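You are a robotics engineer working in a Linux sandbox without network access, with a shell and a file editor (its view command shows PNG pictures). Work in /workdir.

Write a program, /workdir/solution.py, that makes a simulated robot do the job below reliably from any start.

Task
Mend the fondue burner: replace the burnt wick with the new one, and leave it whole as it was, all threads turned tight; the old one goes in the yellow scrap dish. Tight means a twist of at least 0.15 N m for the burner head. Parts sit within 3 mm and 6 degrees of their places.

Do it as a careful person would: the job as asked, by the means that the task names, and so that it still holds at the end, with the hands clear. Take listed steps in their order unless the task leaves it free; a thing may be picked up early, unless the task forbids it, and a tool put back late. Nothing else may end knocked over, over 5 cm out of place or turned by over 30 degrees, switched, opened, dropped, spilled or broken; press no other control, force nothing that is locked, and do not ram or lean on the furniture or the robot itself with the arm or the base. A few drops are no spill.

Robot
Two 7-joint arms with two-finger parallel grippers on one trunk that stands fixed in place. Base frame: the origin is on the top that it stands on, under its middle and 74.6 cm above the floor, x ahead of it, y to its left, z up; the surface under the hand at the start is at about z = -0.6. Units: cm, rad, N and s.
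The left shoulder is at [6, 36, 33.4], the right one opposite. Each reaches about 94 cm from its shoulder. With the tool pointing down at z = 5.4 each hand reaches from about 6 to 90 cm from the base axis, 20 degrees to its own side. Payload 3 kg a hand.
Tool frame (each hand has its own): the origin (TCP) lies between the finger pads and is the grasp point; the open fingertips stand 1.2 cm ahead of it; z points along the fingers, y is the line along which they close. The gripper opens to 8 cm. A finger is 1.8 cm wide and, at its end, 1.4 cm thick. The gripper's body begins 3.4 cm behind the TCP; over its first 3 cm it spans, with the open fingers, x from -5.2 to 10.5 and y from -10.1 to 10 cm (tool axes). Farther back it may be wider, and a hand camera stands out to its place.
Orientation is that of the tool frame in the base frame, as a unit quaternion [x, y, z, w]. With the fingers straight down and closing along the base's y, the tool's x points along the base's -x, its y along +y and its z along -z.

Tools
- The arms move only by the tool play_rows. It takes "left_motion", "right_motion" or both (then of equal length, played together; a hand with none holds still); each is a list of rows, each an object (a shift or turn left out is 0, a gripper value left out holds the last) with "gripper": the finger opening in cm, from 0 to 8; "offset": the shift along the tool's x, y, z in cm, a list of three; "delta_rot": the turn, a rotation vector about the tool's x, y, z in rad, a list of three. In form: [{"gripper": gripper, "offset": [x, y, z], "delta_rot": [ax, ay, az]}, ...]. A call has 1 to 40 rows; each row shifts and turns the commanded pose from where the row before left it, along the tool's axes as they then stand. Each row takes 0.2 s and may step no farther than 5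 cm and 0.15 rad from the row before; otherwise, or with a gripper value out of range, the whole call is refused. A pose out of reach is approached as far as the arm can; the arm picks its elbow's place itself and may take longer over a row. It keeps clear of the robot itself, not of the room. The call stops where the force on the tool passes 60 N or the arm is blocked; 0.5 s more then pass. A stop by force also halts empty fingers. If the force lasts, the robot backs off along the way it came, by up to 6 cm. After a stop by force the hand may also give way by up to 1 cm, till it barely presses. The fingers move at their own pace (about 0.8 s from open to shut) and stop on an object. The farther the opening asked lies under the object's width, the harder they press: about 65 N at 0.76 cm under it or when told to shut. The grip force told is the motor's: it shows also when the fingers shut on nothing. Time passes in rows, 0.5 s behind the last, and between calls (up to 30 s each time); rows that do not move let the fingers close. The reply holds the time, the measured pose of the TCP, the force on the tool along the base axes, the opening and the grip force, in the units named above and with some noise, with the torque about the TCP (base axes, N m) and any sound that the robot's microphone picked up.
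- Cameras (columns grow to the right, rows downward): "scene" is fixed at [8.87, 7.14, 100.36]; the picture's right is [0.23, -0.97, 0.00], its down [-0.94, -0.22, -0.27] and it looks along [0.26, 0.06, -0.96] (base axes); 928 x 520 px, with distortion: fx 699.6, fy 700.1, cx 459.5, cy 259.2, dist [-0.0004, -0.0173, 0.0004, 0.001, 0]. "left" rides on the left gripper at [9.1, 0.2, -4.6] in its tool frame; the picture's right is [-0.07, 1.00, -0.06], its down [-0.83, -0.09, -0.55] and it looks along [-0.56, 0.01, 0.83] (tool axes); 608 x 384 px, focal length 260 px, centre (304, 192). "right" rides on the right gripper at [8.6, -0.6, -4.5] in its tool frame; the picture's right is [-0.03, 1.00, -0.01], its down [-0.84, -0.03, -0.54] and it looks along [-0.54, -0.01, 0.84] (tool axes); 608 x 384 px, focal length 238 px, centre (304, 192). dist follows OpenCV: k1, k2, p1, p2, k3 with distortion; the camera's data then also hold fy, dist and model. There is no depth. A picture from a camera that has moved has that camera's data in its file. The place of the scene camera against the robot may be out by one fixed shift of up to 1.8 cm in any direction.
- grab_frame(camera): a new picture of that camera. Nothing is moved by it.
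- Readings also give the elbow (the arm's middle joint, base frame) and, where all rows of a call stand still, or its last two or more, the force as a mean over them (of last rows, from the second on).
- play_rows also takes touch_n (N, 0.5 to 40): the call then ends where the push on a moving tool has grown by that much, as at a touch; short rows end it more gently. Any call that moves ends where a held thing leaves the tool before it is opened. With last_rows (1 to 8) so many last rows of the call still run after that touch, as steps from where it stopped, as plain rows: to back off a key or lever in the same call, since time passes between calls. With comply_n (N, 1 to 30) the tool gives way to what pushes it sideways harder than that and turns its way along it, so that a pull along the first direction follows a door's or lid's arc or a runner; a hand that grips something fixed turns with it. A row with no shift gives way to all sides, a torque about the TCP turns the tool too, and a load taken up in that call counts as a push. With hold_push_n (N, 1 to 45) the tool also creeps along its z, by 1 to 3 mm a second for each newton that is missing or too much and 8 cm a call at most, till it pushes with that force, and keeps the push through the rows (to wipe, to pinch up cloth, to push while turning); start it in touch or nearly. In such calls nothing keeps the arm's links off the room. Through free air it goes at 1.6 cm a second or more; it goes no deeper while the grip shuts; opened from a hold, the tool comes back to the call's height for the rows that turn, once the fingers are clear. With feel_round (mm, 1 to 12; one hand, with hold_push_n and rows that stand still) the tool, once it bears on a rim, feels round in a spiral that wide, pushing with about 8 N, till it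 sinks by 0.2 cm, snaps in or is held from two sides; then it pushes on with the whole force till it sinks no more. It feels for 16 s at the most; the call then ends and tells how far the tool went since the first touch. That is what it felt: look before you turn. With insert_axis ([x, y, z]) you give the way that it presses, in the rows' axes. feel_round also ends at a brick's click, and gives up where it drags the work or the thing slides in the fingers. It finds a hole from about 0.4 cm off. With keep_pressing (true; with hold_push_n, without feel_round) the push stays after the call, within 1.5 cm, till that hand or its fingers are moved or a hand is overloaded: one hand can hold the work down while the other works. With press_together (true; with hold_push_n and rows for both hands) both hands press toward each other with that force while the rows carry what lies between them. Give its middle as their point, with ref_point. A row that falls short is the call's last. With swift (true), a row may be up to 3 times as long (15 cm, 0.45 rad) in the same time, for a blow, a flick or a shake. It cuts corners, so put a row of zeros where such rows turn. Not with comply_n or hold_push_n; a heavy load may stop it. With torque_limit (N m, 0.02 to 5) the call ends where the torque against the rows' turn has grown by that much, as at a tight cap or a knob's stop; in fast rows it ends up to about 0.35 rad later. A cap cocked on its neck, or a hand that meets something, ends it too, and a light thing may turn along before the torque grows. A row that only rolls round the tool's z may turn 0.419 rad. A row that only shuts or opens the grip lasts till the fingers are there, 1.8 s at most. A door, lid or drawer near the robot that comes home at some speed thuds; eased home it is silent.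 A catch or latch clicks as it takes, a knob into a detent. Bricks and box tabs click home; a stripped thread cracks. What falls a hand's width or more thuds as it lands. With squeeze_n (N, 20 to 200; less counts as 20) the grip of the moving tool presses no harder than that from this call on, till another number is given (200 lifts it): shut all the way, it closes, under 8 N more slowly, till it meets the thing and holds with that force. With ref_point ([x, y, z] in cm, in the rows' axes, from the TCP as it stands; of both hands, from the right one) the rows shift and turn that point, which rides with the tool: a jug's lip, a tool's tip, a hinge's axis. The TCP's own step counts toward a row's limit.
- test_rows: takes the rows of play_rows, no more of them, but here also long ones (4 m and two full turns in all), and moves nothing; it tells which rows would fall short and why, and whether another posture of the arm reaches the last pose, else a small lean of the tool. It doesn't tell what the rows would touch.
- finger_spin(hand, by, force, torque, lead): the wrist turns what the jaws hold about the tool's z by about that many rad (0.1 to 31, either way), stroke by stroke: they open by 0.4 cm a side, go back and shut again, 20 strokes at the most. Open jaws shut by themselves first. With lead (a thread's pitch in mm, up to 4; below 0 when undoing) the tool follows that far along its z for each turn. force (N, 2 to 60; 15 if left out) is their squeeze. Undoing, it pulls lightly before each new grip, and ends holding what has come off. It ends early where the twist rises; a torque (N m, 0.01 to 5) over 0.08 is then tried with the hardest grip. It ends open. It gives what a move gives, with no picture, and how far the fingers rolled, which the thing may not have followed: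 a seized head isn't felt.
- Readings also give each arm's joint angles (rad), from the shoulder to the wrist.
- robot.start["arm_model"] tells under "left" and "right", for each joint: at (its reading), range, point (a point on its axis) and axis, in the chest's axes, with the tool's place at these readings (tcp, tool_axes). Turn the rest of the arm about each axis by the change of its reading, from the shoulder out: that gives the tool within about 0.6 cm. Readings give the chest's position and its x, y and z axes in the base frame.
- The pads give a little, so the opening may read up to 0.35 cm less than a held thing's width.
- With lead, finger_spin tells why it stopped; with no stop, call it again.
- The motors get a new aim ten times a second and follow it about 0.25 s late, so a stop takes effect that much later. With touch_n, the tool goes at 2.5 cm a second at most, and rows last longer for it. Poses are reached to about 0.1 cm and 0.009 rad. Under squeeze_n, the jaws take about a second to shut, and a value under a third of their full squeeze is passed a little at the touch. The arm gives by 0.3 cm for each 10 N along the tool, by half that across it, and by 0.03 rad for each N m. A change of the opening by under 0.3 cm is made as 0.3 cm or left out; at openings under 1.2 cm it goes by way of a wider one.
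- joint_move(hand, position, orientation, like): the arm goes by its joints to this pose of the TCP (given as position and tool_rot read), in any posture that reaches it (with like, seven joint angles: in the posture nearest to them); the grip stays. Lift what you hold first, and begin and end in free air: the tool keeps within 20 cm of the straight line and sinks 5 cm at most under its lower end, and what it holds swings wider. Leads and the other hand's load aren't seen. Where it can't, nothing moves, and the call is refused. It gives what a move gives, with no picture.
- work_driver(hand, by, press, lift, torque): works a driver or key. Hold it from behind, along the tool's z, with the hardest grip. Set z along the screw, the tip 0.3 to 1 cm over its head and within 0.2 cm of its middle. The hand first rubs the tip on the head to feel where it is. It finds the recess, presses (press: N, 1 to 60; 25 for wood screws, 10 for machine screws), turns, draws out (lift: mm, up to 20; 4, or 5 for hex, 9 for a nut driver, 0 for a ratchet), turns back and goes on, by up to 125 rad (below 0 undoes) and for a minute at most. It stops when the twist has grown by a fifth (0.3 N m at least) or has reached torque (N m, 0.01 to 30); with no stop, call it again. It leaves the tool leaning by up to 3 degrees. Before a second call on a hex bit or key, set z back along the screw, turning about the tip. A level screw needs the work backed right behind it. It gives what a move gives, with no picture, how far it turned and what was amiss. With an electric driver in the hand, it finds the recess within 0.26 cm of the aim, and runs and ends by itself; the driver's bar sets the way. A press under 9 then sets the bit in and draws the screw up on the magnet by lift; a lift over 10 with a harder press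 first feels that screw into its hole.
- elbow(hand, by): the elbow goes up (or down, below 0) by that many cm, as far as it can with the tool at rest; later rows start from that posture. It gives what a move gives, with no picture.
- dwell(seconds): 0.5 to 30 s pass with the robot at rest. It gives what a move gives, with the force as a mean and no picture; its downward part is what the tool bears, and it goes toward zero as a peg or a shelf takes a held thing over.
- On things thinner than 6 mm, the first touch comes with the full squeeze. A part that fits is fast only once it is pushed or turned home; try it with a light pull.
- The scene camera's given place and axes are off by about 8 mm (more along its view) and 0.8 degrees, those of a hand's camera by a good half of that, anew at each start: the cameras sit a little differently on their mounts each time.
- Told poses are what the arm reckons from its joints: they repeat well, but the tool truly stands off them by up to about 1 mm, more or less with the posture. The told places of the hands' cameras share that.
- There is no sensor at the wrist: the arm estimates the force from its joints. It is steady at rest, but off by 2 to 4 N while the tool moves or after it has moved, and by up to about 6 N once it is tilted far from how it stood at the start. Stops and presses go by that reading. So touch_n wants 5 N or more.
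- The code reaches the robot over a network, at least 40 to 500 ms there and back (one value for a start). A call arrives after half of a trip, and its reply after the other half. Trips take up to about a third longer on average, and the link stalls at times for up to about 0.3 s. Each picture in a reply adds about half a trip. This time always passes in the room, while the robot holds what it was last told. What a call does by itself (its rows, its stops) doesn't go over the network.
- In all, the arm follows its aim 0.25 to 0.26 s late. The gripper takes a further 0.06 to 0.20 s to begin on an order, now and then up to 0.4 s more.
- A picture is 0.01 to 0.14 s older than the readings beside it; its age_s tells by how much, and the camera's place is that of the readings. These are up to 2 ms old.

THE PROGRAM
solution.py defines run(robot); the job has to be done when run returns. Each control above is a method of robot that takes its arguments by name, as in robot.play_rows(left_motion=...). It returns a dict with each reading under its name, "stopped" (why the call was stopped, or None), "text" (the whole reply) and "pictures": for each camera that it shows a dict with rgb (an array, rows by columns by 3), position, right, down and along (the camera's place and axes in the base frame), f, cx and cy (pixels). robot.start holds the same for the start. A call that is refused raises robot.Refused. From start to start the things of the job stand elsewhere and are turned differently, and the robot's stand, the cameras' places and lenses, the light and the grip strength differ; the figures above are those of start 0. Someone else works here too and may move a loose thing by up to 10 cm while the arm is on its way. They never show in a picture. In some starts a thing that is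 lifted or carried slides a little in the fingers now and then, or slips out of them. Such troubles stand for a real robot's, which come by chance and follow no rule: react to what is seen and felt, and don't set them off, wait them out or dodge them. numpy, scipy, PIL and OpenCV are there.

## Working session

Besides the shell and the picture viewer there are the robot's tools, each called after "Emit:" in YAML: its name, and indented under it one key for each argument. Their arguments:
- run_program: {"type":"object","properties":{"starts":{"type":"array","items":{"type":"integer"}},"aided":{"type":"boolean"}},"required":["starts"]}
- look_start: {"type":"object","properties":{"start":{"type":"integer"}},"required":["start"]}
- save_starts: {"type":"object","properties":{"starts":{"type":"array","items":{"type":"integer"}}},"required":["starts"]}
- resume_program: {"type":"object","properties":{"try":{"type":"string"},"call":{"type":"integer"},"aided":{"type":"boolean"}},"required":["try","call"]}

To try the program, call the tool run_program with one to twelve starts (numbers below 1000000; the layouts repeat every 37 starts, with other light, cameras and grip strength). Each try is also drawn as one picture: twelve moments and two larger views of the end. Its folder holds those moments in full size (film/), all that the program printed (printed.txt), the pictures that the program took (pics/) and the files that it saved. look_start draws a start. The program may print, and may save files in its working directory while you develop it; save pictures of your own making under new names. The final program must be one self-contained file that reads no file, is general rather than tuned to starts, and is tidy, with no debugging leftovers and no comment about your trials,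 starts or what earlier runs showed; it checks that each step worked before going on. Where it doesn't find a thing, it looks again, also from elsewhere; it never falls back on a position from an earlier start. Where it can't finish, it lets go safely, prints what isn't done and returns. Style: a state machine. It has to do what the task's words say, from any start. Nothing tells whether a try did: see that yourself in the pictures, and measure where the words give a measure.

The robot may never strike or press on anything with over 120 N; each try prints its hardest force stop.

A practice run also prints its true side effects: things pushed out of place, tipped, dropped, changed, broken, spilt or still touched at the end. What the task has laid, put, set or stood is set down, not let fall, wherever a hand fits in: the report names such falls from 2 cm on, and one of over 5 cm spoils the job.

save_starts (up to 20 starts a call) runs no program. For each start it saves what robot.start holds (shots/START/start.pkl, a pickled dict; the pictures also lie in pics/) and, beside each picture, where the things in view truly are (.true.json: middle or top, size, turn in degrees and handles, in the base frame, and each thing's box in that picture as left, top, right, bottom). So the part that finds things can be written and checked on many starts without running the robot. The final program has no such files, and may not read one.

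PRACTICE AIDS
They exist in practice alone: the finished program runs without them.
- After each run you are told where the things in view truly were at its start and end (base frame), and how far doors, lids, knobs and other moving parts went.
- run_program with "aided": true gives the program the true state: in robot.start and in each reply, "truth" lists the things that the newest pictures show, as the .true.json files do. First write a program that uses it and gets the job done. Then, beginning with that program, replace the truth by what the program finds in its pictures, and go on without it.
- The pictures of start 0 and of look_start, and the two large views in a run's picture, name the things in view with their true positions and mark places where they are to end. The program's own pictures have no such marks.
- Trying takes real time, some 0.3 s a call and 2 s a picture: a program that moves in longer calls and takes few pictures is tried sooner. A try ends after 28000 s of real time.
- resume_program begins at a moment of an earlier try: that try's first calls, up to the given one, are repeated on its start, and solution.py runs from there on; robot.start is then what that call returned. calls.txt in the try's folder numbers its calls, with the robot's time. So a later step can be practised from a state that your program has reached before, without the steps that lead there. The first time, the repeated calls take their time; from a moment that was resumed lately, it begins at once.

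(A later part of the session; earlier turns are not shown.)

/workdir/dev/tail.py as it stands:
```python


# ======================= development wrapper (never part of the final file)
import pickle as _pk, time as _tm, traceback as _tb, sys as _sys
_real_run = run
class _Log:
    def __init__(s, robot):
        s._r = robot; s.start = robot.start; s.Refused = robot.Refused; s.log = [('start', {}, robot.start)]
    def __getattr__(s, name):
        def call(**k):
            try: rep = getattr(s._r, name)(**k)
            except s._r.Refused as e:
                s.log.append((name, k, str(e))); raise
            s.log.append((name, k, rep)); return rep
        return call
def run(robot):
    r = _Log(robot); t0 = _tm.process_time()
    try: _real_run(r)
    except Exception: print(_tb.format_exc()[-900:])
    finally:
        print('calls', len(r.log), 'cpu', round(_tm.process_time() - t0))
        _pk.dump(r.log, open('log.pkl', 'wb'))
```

Emit:
run_program:
  starts: [1,5,6,7,11,57]
  aided: true

```text
start 1: the program ran to its end; ended at 440 s after 240 calls; force stops 0; side effects: none; picture: runs/031_start1/film.png
truly, at the start (base frame, cm): new wick middle [25.1, 23.3, 1.6], turned 99.0 degrees; snuffer middle [25.9, 2.6, 7.2], turned -125.0 degrees; pot support middle [26.8, 1.9, 9.6], turned -125.0 degrees; burner head middle [25.9, 2.6, 4.7], turned -125.0 degrees; yellow scrap dish top [42.1, 19.3, 0.5], turned -140.0 degrees; fondue burner leaflet middle [56.0, -4.0, 12.3], turned -125.0 degrees; scrap dish middle [42.1, 19.3, 1.2], turned 40.0 degrees
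truly, at the end (base frame, cm): new wick middle [25.1, 23.2, 1.6], turned 99.0 degrees; snuffer middle [20.3, -7.2, 1.5], turned -90.0 degrees; pot support middle [16.8, -19.0, 0.7], turned -110.0 degrees; burner head middle [26.8, -11.8, 2.1], turned -114.0 degrees; burnt wick middle [36.6, 8.6, 1.9], turned -140.0 degrees; yellow scrap dish top [42.1, 19.3, 0.5], turned -140.0 degrees
DROP burnt wick [28.  4. 15.] 203
Trying to put the burnt wick in the scrap dish: the burnt wick slipped out of the fingers.
Trying to put the burnt wick in the scrap dish: there is no room for the left hand there.
Trying to put the burnt wick in the scrap dish: there is no room for the left hand there.
Trying to put the burnt wick in the scrap dish: there is no room for the left hand there.
Trying to put the burnt wick in the scrap dish: there is no room for the left hand there.
Trying to put the burnt wick in the scrap dish: there is no room for the left hand there.
Trying to put the burnt wick in the scrap dish: there is no room for the left hand there.
Trying to put the burnt wick in the scrap dish: there is no room for the left hand there.
While getting clear: the burnt wick did not come down on the spot.
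Not done: put the burnt wick in the scrap dish; put the new wick in; screw the burner head on; tighten the burner head; put the snuffer back; put the pot support back; look the work over; take the hands away.
calls 241 cpu 39

start 5: the program ran to its end; ended at 1001 s after 527 calls; force stops 0; side effects: none; picture: runs/031_start5/film.png
truly, at the start (base frame, cm): new wick middle [27.8, 16.7, 1.9], turned 157.0 degrees; snuffer middle [33.6, -1.8, 7.3], turned -101.0 degrees; pot support middle [34.7, -2.0, 9.6], turned -101.0 degrees; burner head middle [33.6, -1.8, 4.8], turned -101.0 degrees; yellow scrap dish top [41.2, 20.1, 0.8], turned -119.0 degrees; fondue burner leaflet middle [63.6, 9.5, 12.6], turned -107.0 degrees; scrap dish middle [41.2, 20.1, 1.5], turned 61.0 degrees; burner stand middle [33.6, -1.8, 5.3], turned -101.0 degrees; green work board middle [33.6, -1.8, -0.1], turned -101.0 degrees
truly, at the end (base frame, cm): snuffer middle [33.5, -1.7, 7.3], turned -131.0 degrees; pot support middle [34.7, -2.0, 9.6], turned -101.0 degrees; burner head middle [33.6, -1.8, 4.8], turned 75.0 degrees; burnt wick middle [41.4, 20.2, 2.3], turned -47.0 degrees; yellow scrap dish top [41.3, 20.1, 0.8], turned -119.0 degrees
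DROP pot support [ 32. -14.  13.] 59
Trying to lift off the pot support: the pot support slipped out of the fingers.
DROP snuffer [ 23. -11.   8.] 109
Trying to lift off the snuffer: the snuffer slipped out of the fingers.
DROP burnt wick [34. -2. 15.] 242
Trying to put the burnt wick in the scrap dish: the burnt wick slipped out of the fingers.
DROP new wick [31.  8. 15.] 293
Trying to put the new wick in: the new wick slipped out of the fingers.
Trying to put the new wick in: the right hand did not get to where it was sent: out of reach.
DROP burner head [40.  8. 16.] 363
Trying to screw the burner head on: the burner head slipped out of the fingers.
tight 30 -0.07 16 22 48 57 55 68
The new wick is in, the burner is whole with its head tight, and the burnt wick is in the dish.
calls 528 cpu 85

start 6: the program ran to its end; ended at 1264 s after 863 calls; force stops 0; side effects: none; picture: runs/031_start6/film.png
truly, at the start (base frame, cm): new wick middle [23.7, 22.8, 2.0], turned -147.0 degrees; snuffer middle [29.4, -1.8, 7.2], turned -96.0 degrees; pot support middle [30.5, -2.0, 9.4], turned -96.0 degrees; burner head middle [29.4, -1.8, 4.8], turned -96.0 degrees; yellow scrap dish top [33.7, 21.0, 0.9], turned -98.0 degrees; fondue burner leaflet middle [56.7, -0.5, 12.7], turned -99.0 degrees; burner stand middle [29.4, -1.8, 5.2], turned -96.0 degrees; green work board middle [29.4, -1.8, 0.0], turned -96.0 degrees; scrap dish middle [33.7, 21.0, 1.6], turned 82.0 degrees
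truly, at the end (base frame, cm): snuffer middle [29.3, -1.9, 7.2], turned -123.0 degrees; pot support middle [30.4, -1.9, 9.4], turned -87.0 degrees; burner head middle [29.3, -1.9, 4.8], turned 73.0 degrees; burnt wick middle [33.8, 21.0, 2.3], turned -73.0 degrees; yellow scrap dish top [33.8, 21.0, 0.9], turned -98.0 degrees
DROP pot support [ 29. -16.  13.] 59
Trying to lift off the pot support: the pot support slipped out of the fingers.
Trying to unscrew the burner head: the burner head slipped out of the fingers.
Trying to unscrew the burner head: the burner head slipped out of the fingers.
Trying to unscrew the burner head: the burner head does not come free.
Trying to unscrew the burner head: the burner head does not come free.
DROP burnt wick [33. 10. 13.] 343
Trying to put the burnt wick in the scrap dish: the burnt wick slipped out of the fingers.
DROP new wick [29.  4. 14.] 395
Trying to put the new wick in: the new wick slipped out of the fingers.
DROP burner head [25.  8. 16.] 463
Trying to screw the burner head on: the burner head slipped out of the fingers.
Trying to screw the burner head on: the right hand did not get to where it was sent: out of reach.
While getting clear: the right hand did not get to where it was sent: out of reach.
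Trying to screw the burner head on: the right hand did not get to where it was sent: out of reach.
While getting clear: the right hand did not get to where it was sent: out of reach.
Trying to screw the burner head on: the right hand did not get to where it was sent: out of reach.
While getting clear: the right hand did not get to where it was sent: out of reach.
Trying to screw the burner head on: the right hand did not get to where it was sent: out of reach.
While getting clear: the right hand did not get to where it was sent: out of reach.
Trying to tighten the burner head: the burner head is not tight yet.
tight 40 -0.15 34 36 37 40 44 50
DROP snuffer [29. -2. 15.] 791
Trying to put the snuffer back: the snuffer slipped out of the fingers.
The new wick is in, the burner is whole with its head tight, and the burnt wick is in the dish.
calls 864 cpu 103

start 7: the program ran to its end; ended at 527 s after 555 calls; force stops 1, the hardest at 67 N; side effects: none; picture: runs/031_start7/film.png
truly, at the start (base frame, cm): new wick middle [18.1, 15.9, 2.0], turned -154.0 degrees; snuffer middle [29.6, -3.1, 7.4], turned -95.0 degrees; pot support middle [30.7, -3.2, 9.7], turned -95.0 degrees; burner head middle [29.6, -3.1, 4.9], turned -95.0 degrees; yellow scrap dish top [29.8, 16.4, 1.0], turned -65.0 degrees; fondue burner leaflet middle [58.0, 1.0, 12.7], turned -97.0 degrees; scrap dish middle [29.8, 16.4, 1.7], turned 115.0 degrees; burner stand middle [29.6, -3.1, 5.4], turned -95.0 degrees; green work board middle [29.6, -3.1, 0.0], turned -95.0 degrees
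truly, at the end (base frame, cm): new wick middle [36.1, 20.3, 2.3], turned -58.0 degrees; snuffer middle [18.9, -12.3, 1.9], turned -70.0 degrees; pot support middle [33.0, -26.4, 1.2], turned -90.0 degrees; burner head middle [24.6, -16.8, 2.5], turned 153.0 degrees; burnt wick middle [29.7, 16.2, 2.4], turned -91.0 degrees; yellow scrap dish top [29.8, 16.4, 1.0], turned -65.0 degrees
Trying to put the burnt wick in the scrap dish: the left hand did not get to where it was sent: stopped in row 8 (left hand): the force on the tool passed its limit at 67 N (the readings are from after the stop); the commanded pose is now the measured one.
DROP burnt wick [30. 14. 12.] 208
Trying to put the burnt wick in the scrap dish: the burnt wick slipped out of the fingers.
DROP new wick [28.  2. 14.] 259
Trying to put the new wick in: the new wick slipped out of the fingers.
Trying to put the new wick in: the new wick is no longer where it was.
Trying to put the new wick in: the new wick is no longer where it was.
Trying to put the new wick in: there is no room for the right hand there.
Trying to put the new wick in: there is no room for the right hand there.
Trying to put the new wick in: there is no room for the right hand there.
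Trying to put the new wick in: there is no room for the right hand there.
Trying to put the new wick in: there is no room for the right hand there.
Not done: put the new wick in; screw the burner head on; tighten the burner head; put the snuffer back; put the pot support back; look the work over; take the hands away.
calls 556 cpu 50

start 11: the program ran to its end; ended at 438 s after 494 calls; force stops 0; side effects: none; picture: runs/031_start11/film.png
truly, at the start (base frame, cm): new wick middle [23.8, 21.2, 1.8], turned 144.0 degrees; snuffer middle [32.4, 3.5, 7.0], turned -95.0 degrees; pot support middle [33.5, 3.4, 9.2], turned -95.0 degrees; burner head middle [32.4, 3.5, 4.7], turned -95.0 degrees; yellow scrap dish top [36.6, 29.5, 0.8], turned 59.0 degrees; fondue burner leaflet middle [62.2, 20.8, 12.6], turned -94.0 degrees; scrap dish middle [36.6, 29.5, 1.5], turned -121.0 degrees; burner stand middle [32.4, 3.5, 5.1], turned -95.0 degrees; green work board middle [32.4, 3.5, -0.1], turned -95.0 degrees
truly, at the end (base frame, cm): new wick middle [23.8, 21.2, 1.8], turned 144.0 degrees; snuffer middle [32.5, 3.5, 7.0], turned -96.0 degrees; pot support middle [35.6, -1.3, 4.1], turned -87.0 degrees; burner head middle [32.4, 3.5, 4.7], turned -96.0 degrees; yellow scrap dish top [36.6, 29.5, 0.8], turned 59.0 degrees
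DROP pot support [32. -3. 13.] 62
Trying to lift off the pot support: the pot support slipped out of the fingers.
Trying to lift off the pot support: the pot support is nowhere to be seen.
Trying to lift off the pot support: there is no room for the right hand there.
Trying to lift off the pot support: there is no room for the right hand there.
Trying to lift off the pot support: there is no room for the right hand there.
Trying to lift off the pot support: there is no room for the right hand there.
Trying to lift off the pot support: there is no room for the right hand there.
Trying to lift off the pot support: there is no room for the right hand there.
Not done: lift off the pot support; lift off the snuffer; loosen the burner head; unscrew the burner head; put the burnt wick in the scrap dish; put the new wick in; screw the burner head on; tighten the burner head; put the snuffer back; put the pot support back; look the work over; take the hands away.
calls 495 cpu 88

start 57: the program ran to its end; ended at 645 s after 360 calls; force stops 0; side effects: none; picture: runs/031_start57/film.png
truly, at the start (base frame, cm): new wick middle [61.2, -11.6, 1.2], turned -97.0 degrees; snuffer middle [39.1, -17.3, 7.8], turned 150.0 degrees; pot support middle [38.5, -18.3, 10.1], turned 150.0 degrees; burner head middle [39.1, -17.3, 5.4], turned 150.0 degrees; yellow scrap dish top [58.4, -32.1, 1.4], turned 158.0 degrees; fondue burner leaflet middle [35.6, -47.8, 13.1], turned 150.0 degrees; scrap dish middle [58.4, -32.1, 2.0], turned -22.0 degrees; burner stand middle [39.1, -17.3, 5.8], turned 150.0 degrees; green work board middle [39.1, -17.3, 0.4], turned 150.0 degrees
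truly, at the end (base frame, cm): new wick middle [56.0, -23.5, 2.7], turned -61.0 degrees; snuffer middle [34.0, -4.1, 2.3], turned 149.0 degrees; pot support middle [20.9, -3.4, 1.6], turned 170.0 degrees; burner head middle [24.4, -14.4, 2.9], turned -34.0 degrees; burnt wick middle [58.5, -32.4, 2.8], turned -4.0 degrees; yellow scrap dish top [58.7, -32.4, 1.4], turned 158.0 degrees; fondue burner leaflet middle [35.6, -47.8, 13.1], turned 150.0 degrees
DROP burner head [ 30. -16.  17.] 165
Trying to unscrew the burner head: the burner head slipped out of the fingers.
DROP burnt wick [ 54. -27.  12.] 220
Trying to put the burnt wick in the scrap dish: the burnt wick slipped out of the fingers.
DROP new wick [ 41. -17.  16.] 270
Trying to put the new wick in: the new wick slipped out of the fingers.
Trying to put the new wick in: the new wick is no longer where it was.
Trying to put the new wick in: the fingers did not get hold of the new wick.
Trying to put the new wick in: the new wick is no longer where it was.
Trying to put the new wick in: the fingers met something before they were round the new wick.
Trying to put the new wick in: the fingers met something before they were round the new wick.
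Trying to put the new wick in: the fingers met something before they were round the new wick.
Trying to put the new wick in: the fingers met something before they were round the new wick.
Not done: put the new wick in; screw the burner head on; tighten the burner head; put the snuffer back; put the pot support back; look the work over; take the hands away.
calls 361 cpu 64
```

```bash
cd /workdir && ls && ls dev && wc -l src/*.py && cat build.sh && ls -d */ && ls tries 2>/dev/null | tail -20
```

```text
__pycache__
build.sh
dev
pics
runs
shots
show_true.py
solution.py
src
start0
cands.py
collect.py
dims.py
dims2.py
drop.py
e1.py
e10.py
e2.py
e3.py
e4.py
e5.py
e6.py
e7.py
e8.py
e9.py
ed.py
g1.py
geo.py
lay.py
lib0.py
mont.py
replay.py
rises.py
sol.py
solution_029.py
sounds.py
src_v1
t_leaf.py
t_scene.py
tail.py
truth.py
views.py
x1.py
zoom.py
  257 src/a_geometry.py
   69 src/b_things.py
  181 src/c_sight.py
  256 src/d_workplace.py
  182 src/e_arm.py
  498 src/f_handling.py
  186 src/g_machine.py
 1629 total
#!/bin/bash
cd /workdir; cat src/*.py > dev/sol.py
if [ "$1" = final ]; then cp dev/sol.py solution.py; else cat dev/sol.py dev/tail.py $1 > solution.py; fi
python -m py_compile solution.py && wc -l solution.py
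__pycache__/
dev/
pics/
runs/
shots/
src/
start0/
```

```bash
cd /workdir && cat src/a_geometry.py src/b_things.py
```

```text
"""Mend the fondue burner: take it apart, scrap the burnt wick, fit the new one and build it up again.

Lengths are in cm, angles in rad, forces in N. A pose is a 4 x 4 matrix in the base frame.
The file runs from the bottom up: shapes, sight, the arms, the workplace, handling, and the state machine.
"""
from collections import Counter, namedtuple
from enum import Enum, IntEnum
from itertools import product

import cv2
import numpy as np
from scipy import ndimage
from scipy.spatial.transform import Rotation

UP = np.array([0.0, 0.0, 1.0])
THIRD = 2 * np.pi / 3


class Mishap(Exception):
    """A step did not work out and has to be tried again."""


# ---------------------------------------------------------------- poses

def pose(position=(0, 0, 0), axes=np.eye(3)):
    matrix = np.eye(4)
    matrix[:3, :3], matrix[:3, 3] = axes, position
    return matrix


def turn(rotvec):
    return cv2.Rodrigues(np.asarray(rotvec, float))[0]


def rotvec_of(axes):
    return Rotation.from_matrix(axes).as_rotvec()


def inverse(matrix):
    return np.linalg.inv(matrix)


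def apply(matrix, points):
    return np.asarray(points, float) @ matrix[:3, :3].T + matrix[:3, 3]


def shifted(matrix, by):
    return pose(by) @ matrix


def at_height(matrix, z):
    return shifted(matrix, (z - matrix[2, 3]) * UP)


def backed_off(tool, distance):
    return tool @ pose(-distance * UP)


def heading(angle):
    return np.array([np.cos(angle), np.sin(angle), 0.0])


def bearing(vector):
    return np.arctan2(vector[1], vector[0])


def wrap(angle, period=2 * np.pi):
    return (angle + period / 2) % period - period / 2


def tilt_of(matrix):
    return np.arccos(np.clip(matrix[2, 2], -1, 1))


def swing(start, end):
    """The shortest turn, as a rotation vector, that takes one unit vector to another."""
    axis = np.cross(start, end)
    sine = np.linalg.norm(axis)
    axis = axis / sine if sine > 1e-9 else np.array([1.0, 0.0, 0.0])
    return axis * np.arctan2(sine, start @ end)


def apart(first, second):
    """The distance and the angle between two poses."""
    between = inverse(first) @ second
    return np.linalg.norm(between[:3, 3]), np.linalg.norm(rotvec_of(between[:3, :3]))


def flat_distance(first, second):
    return np.linalg.norm(np.asarray(first)[..., :2] - np.asarray(second)[..., :2], axis=-1)


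def flat_grid(half_x, half_y, step):
    """Points of the plane z = 0 round the origin."""
    xs, ys = (step * np.arange(-int(half / step), int(half / step) + 1) for half in (half_x, half_y))
    return np.array([(x, y, 0.0) for x in xs for y in ys])


# ---------------------------------------------------------------- shapes

Colour = IntEnum("Colour", "GREEN RED YELLOW COPPER CREAM BLACK STEEL BROWN", start=0)
Shows = IntEnum("Shows", "NO_EDGES OUTLINE CREASES", start=0)  # which edges of a solid can be told in a picture


def slab(origin, rays, low, high):
    """Where rays enter and leave the space between two parallel planes."""
    rays = np.where(np.abs(rays) < 1e-9, 1e-9, rays)
    first, second = (low - origin) / rays, (high - origin) / rays
    return np.minimum(first, second), np.maximum(first, second)


def outside_by(beyond):
    """A signed distance, from how far points lie beyond each pair of faces."""
    return np.linalg.norm(np.maximum(beyond, 0), axis=1) + np.minimum(beyond.max(1), 0)


class Tube(namedtuple("Tube", "colour radius low high bore at shows", defaults=(0.0, np.zeros(3), Shows.CREASES))):
    """An upright cylinder, hollow if it has a bore."""

    def raised(self, by):
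        return self._replace(low=self.low + by, high=self.high + by)

    def ring(self, radius, z):
        angles = np.linspace(0, 2 * np.pi, 16 if radius < 1 else 40 if radius < 3.5 else 90, endpoint=False)
        radial = np.stack([np.cos(angles), np.sin(angles), 0 * angles], 1)
        return self.at + radius * radial + z * UP, np.stack([-radial[:, 1], radial[:, 0], 0 * angles], 1)

    def edges(self, eye):
        """Points and tangents of the rims and of the two flanks as seen from the eye."""
        pieces = [self.ring(r, z) for r in (self.radius, self.bore) if r for z in (self.low, self.high)]
        distance = flat_distance(eye, self.at)
        if distance > self.radius:
            count = 14 if self.high - self.low > 1.9 else 5
            heights = np.linspace(self.low, self.high, count + 2)[1:-1, None] * UP
            for side in (-1, 1):
                radial = heading(bearing(eye - self.at) + side * np.arccos(self.radius / distance))
                pieces.append((self.at + self.radius * radial + heights, np.tile(UP, (count, 1))))
        return pieces

    def surface(self):
        heights = np.linspace(self.low, self.high, int(self.high - self.low) + 2)
        radii = np.arange(self.radius, self.bore, -1.0)[1:]
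        return np.vstack([self.ring(self.radius, z)[0][::2] for z in heights]
                         + [self.ring(r, self.high)[0][::3] for r in radii])

    def hit(self, origin, rays, shrink):
        """How far along each ray the tube begins; inf where it is missed."""
        offset = (origin - self.at)[:2]
        a = np.maximum(rays[:, 0] ** 2 + rays[:, 1] ** 2, 1e-12)
        b = rays[:, :2] @ offset

        def within(radius):
            root = np.sqrt(np.maximum(b * b - a * (offset @ offset - radius ** 2), 0))
            return (-b - root) / a, (-b + root) / a

        near, far = slab(origin[2], rays[:, 2], self.low + shrink, self.high - shrink)
        wall_in, wall_out = within(self.radius - shrink)
        near, far = np.maximum(near, wall_in), np.minimum(far, wall_out)
        if self.bore:
            bore_in, bore_out = within(self.bore + shrink)
            near = np.where((bore_in <= near) & (near < bore_out), bore_out, near)
        return np.where((near < far) & (near > 0), near, np.inf)

    def distance(self, points):
        radial, z = flat_distance(points, self.at), points[:, 2]
        wall = np.maximum(radial - self.radius, self.bore - radial) if self.bore else radial - self.radius
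        return outside_by(np.stack([wall, np.maximum(self.low - z, z - self.high)], 1))


class Bar(namedtuple("Bar", "colour low high frame shows", defaults=(np.eye(4), Shows.CREASES))):
    """A box between two corners, in a frame of its own."""

    def raised(self, by):
        return self._replace(frame=shifted(self.frame, by * UP))

    def at_shares(self, shares):
        return apply(self.frame, self.low + shares * np.subtract(self.high, self.low))

    def edges(self, eye=None):
        pieces = []
        for axis in range(3):
            along = np.linspace(0.12, 0.88, 12 if self.high[axis] - self.low[axis] > 2.8 else 4)
            shares = np.roll(list(product(along, (0, 1), (0, 1))), axis, axis=1)
            pieces.append((self.at_shares(shares), np.tile(self.frame[:3, axis], (len(shares), 1))))
        return pieces

    def surface(self):
        counts = (np.subtract(self.high, self.low) / 1.2).astype(int) + 2
        return self.at_shares(np.array(list(product(*(np.linspace(0, 1, count) for count in counts)))))

    def hit(self, origin, rays, shrink):
        axes = self.frame[:3, :3]
        near, far = slab((origin - self.frame[:3, 3]) @ axes, rays @ axes,
                         np.add(self.low, shrink), np.subtract(self.high, shrink))
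        near, far = near.max(1), far.min(1)
        return np.where((near < far) & (near > 0), near, np.inf)

    def distance(self, points):
        local = (points - self.frame[:3, 3]) @ self.frame[:3, :3]
        return outside_by(np.maximum(self.low - local, local - self.high))


class Shape:
    """Solids that belong together. A thing's origin is the middle of its underside."""

    def __init__(self, *solids):
        self.solids = solids
        self.points = np.vstack([solid.surface() for solid in solids])
        self.height = self.points[:, 2].max()
        self.radius = np.linalg.norm(self.points[:, :2], axis=1).max()


class Body(namedtuple("Body", "shape pose scale", defaults=(1.0,))):
    """A shape at a place."""

    @property
    def matrix(self):
        return self.pose * [self.scale, self.scale, self.scale, 1]

    @property
    def position(self):
        return self.pose[:3, 3]

    @property
    def middle(self):
        return apply(self.matrix, self.shape.height / 2 * UP)

    @property
    def points(self):
        return apply(self.matrix, self.shape.points)

    def moved(self, motion):
        return self._replace(pose=motion @ self.pose)

    def resting_at(self, spot):
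        """The same body with its middle over the spot and its lowest point level with it."""
        return self.moved(pose(spot - np.array([*self.middle[:2], self.points[:, 2].min()])))

    def gap_to(self, points):
        local = apply(inverse(self.matrix), points)
        return self.scale * min(solid.distance(local).min(initial=np.inf) for solid in self.shape.solids)


def cast(bodies, origin, rays, shrink=0.0):
    """For each ray: how far along it the first body lies, that body's number and its colour there (or -1)."""
    depth = np.full(len(rays), np.inf)
    owner, colour = np.full(len(rays), -1), np.full(len(rays), -1)
    for number, body in enumerate(bodies):
        into = inverse(body.matrix)
        local_origin, local_rays = apply(into, origin), rays @ into[:3, :3].T
        for solid in body.shape.solids:
            reach = solid.hit(local_origin, local_rays, shrink)
            nearer = reach < depth
            depth[nearer], owner[nearer], colour[nearer] = reach[nearer], number, solid.colour
    return depth, owner, colour


# ---------------------------------------------------------------- the things of the job
# These are proportions; the true size is measured at each start.

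def all_round(count):
    return [pose(axes=turn(2 * np.pi * k / count * UP)) for k in range(count)]


POSTS = [apply(frame, (6.85, 0, 0)) for frame in all_round(3)]
PLATE = Tube(Colour.RED, 8.05, 0, 0.95)
SHORTEST_THREAD, LONGEST_THREAD = 0.25, 0.6
THREAD_PITCH = 0.3
DISH_FLOOR = 0.4
BOARD_THICKNESS = 1.15
BOARD_RIM = 1.0
FINGERTIP = 1.2

# grip: where the TCP holds it; width and opening: of the jaws, shut on it and round it; seat: its height in the
# burner; period: the turn after which it looks the same (0 if round); two_way: either end may be up.
Kind = namedtuple("Kind", "shape period seat grip width opening squeeze two_way", defaults=(None,) * 5 + (False,))

STAND, SUPPORT, SNUFFER, HEAD = "burner stand", "pot support", "snuffer", "burner head"
OLD_WICK, NEW_WICK, DISH = "burnt wick", "new wick", "scrap dish"


def wick(colour):
    return Kind(Shape(Tube(colour, 1.51, 0, 1, shows=Shows.OUTLINE), Tube(colour, 1.7, 0.24, 2.73, shows=Shows.OUTLINE),
                      Tube(colour, 1.58, 2, 2.9)),
                period=0, seat=1.91, grip=(0, 0, 2.95), width=3.33, opening=4.8, squeeze=20, two_way=True)


KINDS = {
    STAND: Kind(Shape(PLATE, Tube(Colour.RED, 2.04, 0.95, 2.45, shows=Shows.NO_EDGES), Tube(Colour.STEEL, 2.04, 2.45, 3.47, 1.8),
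                      *(Tube(Colour.BLACK, 0.56, 0.95, 8.49, at=post) for post in POSTS),
                      *(Tube(Colour.STEEL, 0.38, 8.49, 9.53, at=post, shows=Shows.NO_EDGES) for post in POSTS)), period=THIRD),
    SUPPORT: Kind(Shape(Tube(Colour.BLACK, 5.5, 0, 1.13, 4.755), Tube(Colour.BLACK, 1.2, 0, 1.13),
                        *(Tube(Colour.BLACK, 0.9, 0, 1.13, 0.5, post) for post in POSTS),
                        *(Bar(Colour.BLACK, (0.8, -0.45, 0.05), (6, 0.45, 1.08), frame) for frame in all_round(3))),
                  period=THIRD, seat=8.49, grip=(2.6, 0, 1.35), width=0.93, opening=2.6, squeeze=200),
    SNUFFER: Kind(Shape(Tube(Colour.STEEL, 1.68, 0, 1.06, 1.45), Tube(Colour.STEEL, 1.62, 1, 1.25),
                        Tube(Colour.BROWN, 0.69, 1.25, 2.64, shows=Shows.OUTLINE)),
                  period=0, seat=5.43, grip=(0, 0, 2.78), width=1.31, opening=3.2, squeeze=30),
    HEAD: Kind(Shape(Tube(Colour.COPPER, 2.485, 0, 2.735, 2.1), Tube(Colour.COPPER, 2.3, 2.6, 2.955),
                     Tube(Colour.COPPER, 1.29, 2.8, 3.49), Tube(Colour.COPPER, 1.05, 3.4, 3.7, 1.01)),
               period=0, seat=2.48, grip=(0, 0, 4.22), width=2.52, opening=3.8, squeeze=200),
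    OLD_WICK: wick(Colour.BLACK),
    NEW_WICK: wick(Colour.CREAM),
    DISH: Kind(Shape(Bar(Colour.YELLOW, (-4.3, -4.3, 0), (4.3, 4.3, DISH_FLOOR), shows=Shows.NO_EDGES),
                     *(Bar(Colour.YELLOW, (4.3, -4.2, 0), (4.7, 4.2, 2.1), frame, Shows.OUTLINE)
                       for frame in all_round(4))),
               period=np.pi / 2),
}

TRUNK = Shape(Tube(Colour.BLACK, 7, 0, 20, 6))
PALM = Shape(Bar(Colour.STEEL, (-2.1, -10.1, -10), (2.1, 10.1, -3.4)),
             Bar(Colour.STEEL, (-3.3, -10.5, -11), (3.3, 10.5, -6.4)),
             Bar(Colour.STEEL, (0, -3, -11), (7.3, 3, -3.4)),
             Bar(Colour.STEEL, (-5.2, -3, -11), (9, 3, -4.45)),
             Bar(Colour.STEEL, (6.5, -5, -11), (10.6, 5, -5.7)),
             Tube(Colour.STEEL, 6, -30, -9))


def fingers(width):
    inner = width / 2
    return Shape(*(Bar(colour, low, high, frame) for frame in all_round(2) for colour, low, high in (
        (Colour.BLACK, (-0.85, inner, -0.6), (0.85, inner + 0.96, FINGERTIP)),
        (Colour.STEEL, (-0.9, inner + 0.96, -0.6), (0.9, inner + 1.4, FINGERTIP)),
        (Colour.STEEL, (-1, inner + 0.2, -3.4), (1, inner + 2.6, -0.6)))))
```

```bash
cd /workdir && cat src/c_sight.py
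```

```text
# ---------------------------------------------------------------- sight

BOARD_RGB = np.array([0.40, 0.48, 0.385], np.float32)

# The stages of a fit: how far edges are looked for, and how closely they have to agree (both in pixels).
FROM_AFAR = ((16, 7), (12, 4), (8, 2.5), (5, 1.5), (4, 1.0), (4, 0.8))
FROM_NEAR = FROM_AFAR[2:]

Match = namedtuple("Match", "body camera_error score")


class Camera(namedtuple("Camera", "pose focal centre")):
    @property
    def eye(self):
        return self.pose[:3, 3]

    def corrected(self, error):
        """The error is a shift and a turn in the camera's axes and a share of the focal length."""
        return Camera(self.pose @ pose(error[:3], turn(error[3:6])), self.focal * (1 + error[6]), self.centre)

    def project(self, points):
        local = (points - self.eye) @ self.pose[:3, :3]
        return local[..., :2] / np.maximum(local[..., 2:], 0.01) * self.focal + self.centre

    def rays(self, pixels):
        return np.c_[(pixels - self.centre) / self.focal, np.ones(len(pixels))] @ self.pose[:3, :3].T


class View:
    """A picture with its camera, the fingers that are in it, and a mask for each colour."""

    def __init__(self, picture, camera_error=np.zeros(7), hand=()):
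        focal, centre = np.array([picture["f"], picture.get("fy", picture["f"])]), (picture["cx"], picture["cy"])
        axes = np.stack([picture["right"], picture["down"], picture["along"]], 1)
        self.camera = Camera(pose(picture["position"], axes), focal, np.subtract(centre, 0.5)).corrected(camera_error)
        self.hand = list(hand)
        self.rgb = np.asarray(picture["rgb"], np.float32) / 255
        if "dist" in picture:
            lens = np.array([[focal[0], 0, centre[0]], [0, focal[1], centre[1]], [0, 0, 1]])
            self.rgb = cv2.undistort(self.rgb, lens, np.asarray(picture["dist"], float))
        self.tones = np.log(self.rgb + 0.24)
        self.masks = colour_masks(self.rgb)

    def balance(self, board_points):
        """Take the light's cast and brightness out of the masks, by the look of the green board."""
        pixels = self.camera.project(board_points)
        columns, rows = np.round(pixels[self.contains(pixels)]).astype(int).T
        samples = self.rgb[rows, columns]
        for _ in range(2):
            green = self.masks[Colour.GREEN, rows, columns]
            if green.sum() > 15:
                self.masks = colour_masks(self.rgb * BOARD_RGB / np.median(samples[green], axis=0))

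    def contains(self, pixels, border=1):
        return ((pixels >= border) & (pixels < np.array(self.rgb.shape[1::-1]) - 1 - border)).all(-1)

    def shows(self, colours, pixels):
        inside = self.contains(pixels)
        index = np.where(inside[..., None], pixels + 0.5, 0).astype(int)
        return self.masks[colours, index[..., 1], index[..., 0]] & inside

    def sample(self, pixels):
        pixels = pixels.astype(np.float32)
        return cv2.remap(self.tones, pixels[..., 0], pixels[..., 1], cv2.INTER_CUBIC, borderMode=cv2.BORDER_REPLICATE)


def colour_masks(rgb):
    hue, saturation, value = cv2.split(cv2.cvtColor(cv2.GaussianBlur(rgb, (0, 0), 0.8), cv2.COLOR_RGB2HSV))
    green = (hue > 62) & (hue < 190) & (saturation * value > 0.035)
    return np.array([
        green,
        ((hue < 12) | (hue > 330)) & (saturation > 0.4),
        (hue > 28) & (hue < 60) & (saturation > 0.45),
        (hue > 8) & (hue < 55) & (saturation > 0.45),
        (saturation < 0.3) & (value > 0.5) & ~(green & (saturation > 0.1) & (hue > 85)),
        (value < 0.36) & (saturation * value < 0.12) & ~green,
        (saturation < 0.25) & ~green,
        (hue < 45) & (saturation > 0.22) & (saturation < 0.75)])


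def likeness(view, body, others, offsets=np.zeros((1, 3))):
    """For each shift of the body: how far, from 0 to 1, the picture shows its colours on it and not round it."""
    corners = view.camera.project(body.points)
    low, high = np.maximum(corners.min(0), -30), np.minimum(corners.max(0), np.add(view.rgb.shape[1::-1], 30))
    if view.contains(corners).mean() < 0.4:
        return np.zeros(len(offsets))
    pitch = (high - low).max() / (16 + 2.5 * body.shape.radius)
    grid = np.stack(np.meshgrid(*(np.arange(a - 3 * pitch, b + 3 * pitch, pitch) for a, b in zip(low, high))), -1)
    _, owner, colour = (layer.reshape(grid.shape[:2]) for layer in cast(
        [body, *others, *view.hand], view.camera.eye, view.camera.rays(grid.reshape(-1, 2))))
    on = (owner == 0) & view.contains(grid)
    gap, nearest = ndimage.distance_transform_edt(~on, return_indices=True)
    around = (owner < 0) & (gap <= 3) & view.contains(grid)
    if on.sum() < 20:
        return np.zeros(len(offsets))
    colour = colour[tuple(nearest)]
    moves = (view.camera.project(body.middle + offsets) - view.camera.project(body.middle))[:, None]
    spill = view.shows(colour[around], grid[around] + moves).sum(1) / max(around.sum(), 30)
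    return view.shows(colour[on], grid[on] + moves).mean(1) * (1 - spill) ** 2


def outline(view, camera, body, others):
    """The body's edges that should show in a picture: their points, pixels, normals and the colours on both sides."""
    eye = apply(inverse(body.matrix), camera.eye)
    points, tangents, shows = map(np.concatenate, zip(*(
        (points, tangents, [solid.shows] * len(points))
        for solid in body.shape.solids if solid.shows for points, tangents in solid.edges(eye))))
    points, ahead = apply(body.matrix, points), apply(body.matrix, points + 0.01 * tangents)
    bodies = [body, *others, *view.hand]
    seen = (cast(bodies, camera.eye, points - camera.eye, 0.02)[0] > 1) & view.contains(camera.project(points), 4)
    points, pixels = points[seen], camera.project(points[seen])
    normals = (camera.project(ahead[seen]) - pixels)[:, ::-1] * (-1, 1)
    normals /= np.linalg.norm(normals, axis=1, keepdims=True) + 1e-12
    beside = np.vstack([pixels + step * normals for step in (-4, -1, 1, 4)])
    _, owner, colour = (layer.reshape(4, -1) for layer in cast(bodies, camera.eye, camera.rays(beside)))
    crease = (shows[seen] == Shows.CREASES) & (colour[0] == colour[3]) & (colour[1] != Colour.BLACK)
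    keep = ((colour[1] != colour[2]) | crease) & (owner <= len(others)).all(0)
    return points[keep], pixels[keep], normals[keep], colour[1:3, keep]


def edges_across(view, pixels, normals, colours, reach):
    """Edges on lines across the outline: their offsets in pixels, and how much each looks like the edge sought."""
    steps = np.arange(-reach - 1, reach + 1.1, 0.5)
    lines = pixels[:, None] + steps[:, None] * normals[:, None]
    tangents = (normals[:, ::-1] * (1, -1))[:, None]
    profiles = sum(view.sample(lines + along * tangents) for along in (-1.5, 0, 1.5)) / 3
    slope = 2 * np.linalg.norm(ndimage.gaussian_filter1d(profiles, 1.4, axis=1, order=1), axis=2)
    before, here, after = slope[:, :-2], slope[:, 1:-1], slope[:, 2:]
    peak = (here > before) & (here >= after)
    offsets = steps[1:-1] + peak * 0.25 * (before - after) / np.minimum(before - 2 * here + after, -1e-9)
    strength = peak * here ** 2 / (here ** 2 + 0.05 ** 2) * np.sqrt(here / (here.max(1, keepdims=True) + 1e-6))
    border = (colours[0] != colours[1])[:, None]
    for colour, side in zip(colours[:, :, None], (-2.5, 2.5)):
        inner, outer = (view.shows(colour, lines[:, 1:-1] + step * normals[:, None]) for step in (side, -side))
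        strength *= np.where(border & (colour >= 0) & ~inner, np.where(outer, 0.1, 0.4), 1)
    return offsets, strength


def spreads(shift, spin, size=0.0, camera=(0.0,) * 7):
    """How far a fit may change a body's place, turn and size, and the camera's error. 0 holds a value fixed."""
    return np.array([*shift, *spin, size, *camera])


def fit(views, body, others, spread, stages=FROM_AFAR, frame=None):
    """Move a body till its edges lie on those in the pictures. Shift and turn are reckoned in the given frame."""
    frame = pose(body.position) if frame is None else frame
    free = np.flatnonzero(spread)
    prior = np.diag(spread[free] ** -2.0)

    def changed(values):
        motion = frame @ pose(values[:3], turn(values[3:6])) @ inverse(frame)
        return body.moved(motion)._replace(scale=body.scale * (1 + values[6]))

    def measure(view, values, reach):
        now = changed(values)
        points, pixels, normals, colours = outline(view, view.camera.corrected(values[7:]), now, others)
        if len(points) < 12:
            return None
        local = apply(inverse(now.matrix), points)
        nudged = [view.camera.corrected(trial[7:]).project(apply(changed(trial).matrix, local))
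                  for trial in values + 1e-5 * np.eye(len(values))[free]]
        return (((nudged - pixels) * normals).sum(2).T / 1e-5, *edges_across(view, pixels, normals, colours, reach))

    change = np.zeros(len(spread))
    for reach, blur in stages:
        measured = [measure(view, change, reach) for view in views]
        if any(each is None for each in measured):
            return Match(body, np.zeros(7), 0.0)
        slopes, offsets, strength = map(np.vstack, zip(*measured))
        step = np.zeros(len(free))
        for _ in range(8):
            pull = strength * np.exp(-0.5 * ((offsets - (slopes @ step)[:, None]) / blur) ** 2)
            support = pull.sum(1)
            weighted = slopes.T / (support + 0.2) / (2 * blur) ** 2
            step = np.linalg.solve(weighted * support @ slopes + prior,
                                   weighted @ (pull * offsets).sum(1) - prior @ change[free])
        change[free] += step
    per_view = np.split(support > 0.2, np.cumsum([len(each[0]) for each in measured])[:-1])
    return Match(changed(change), change[7:], min(found.mean() for found in per_view))
```

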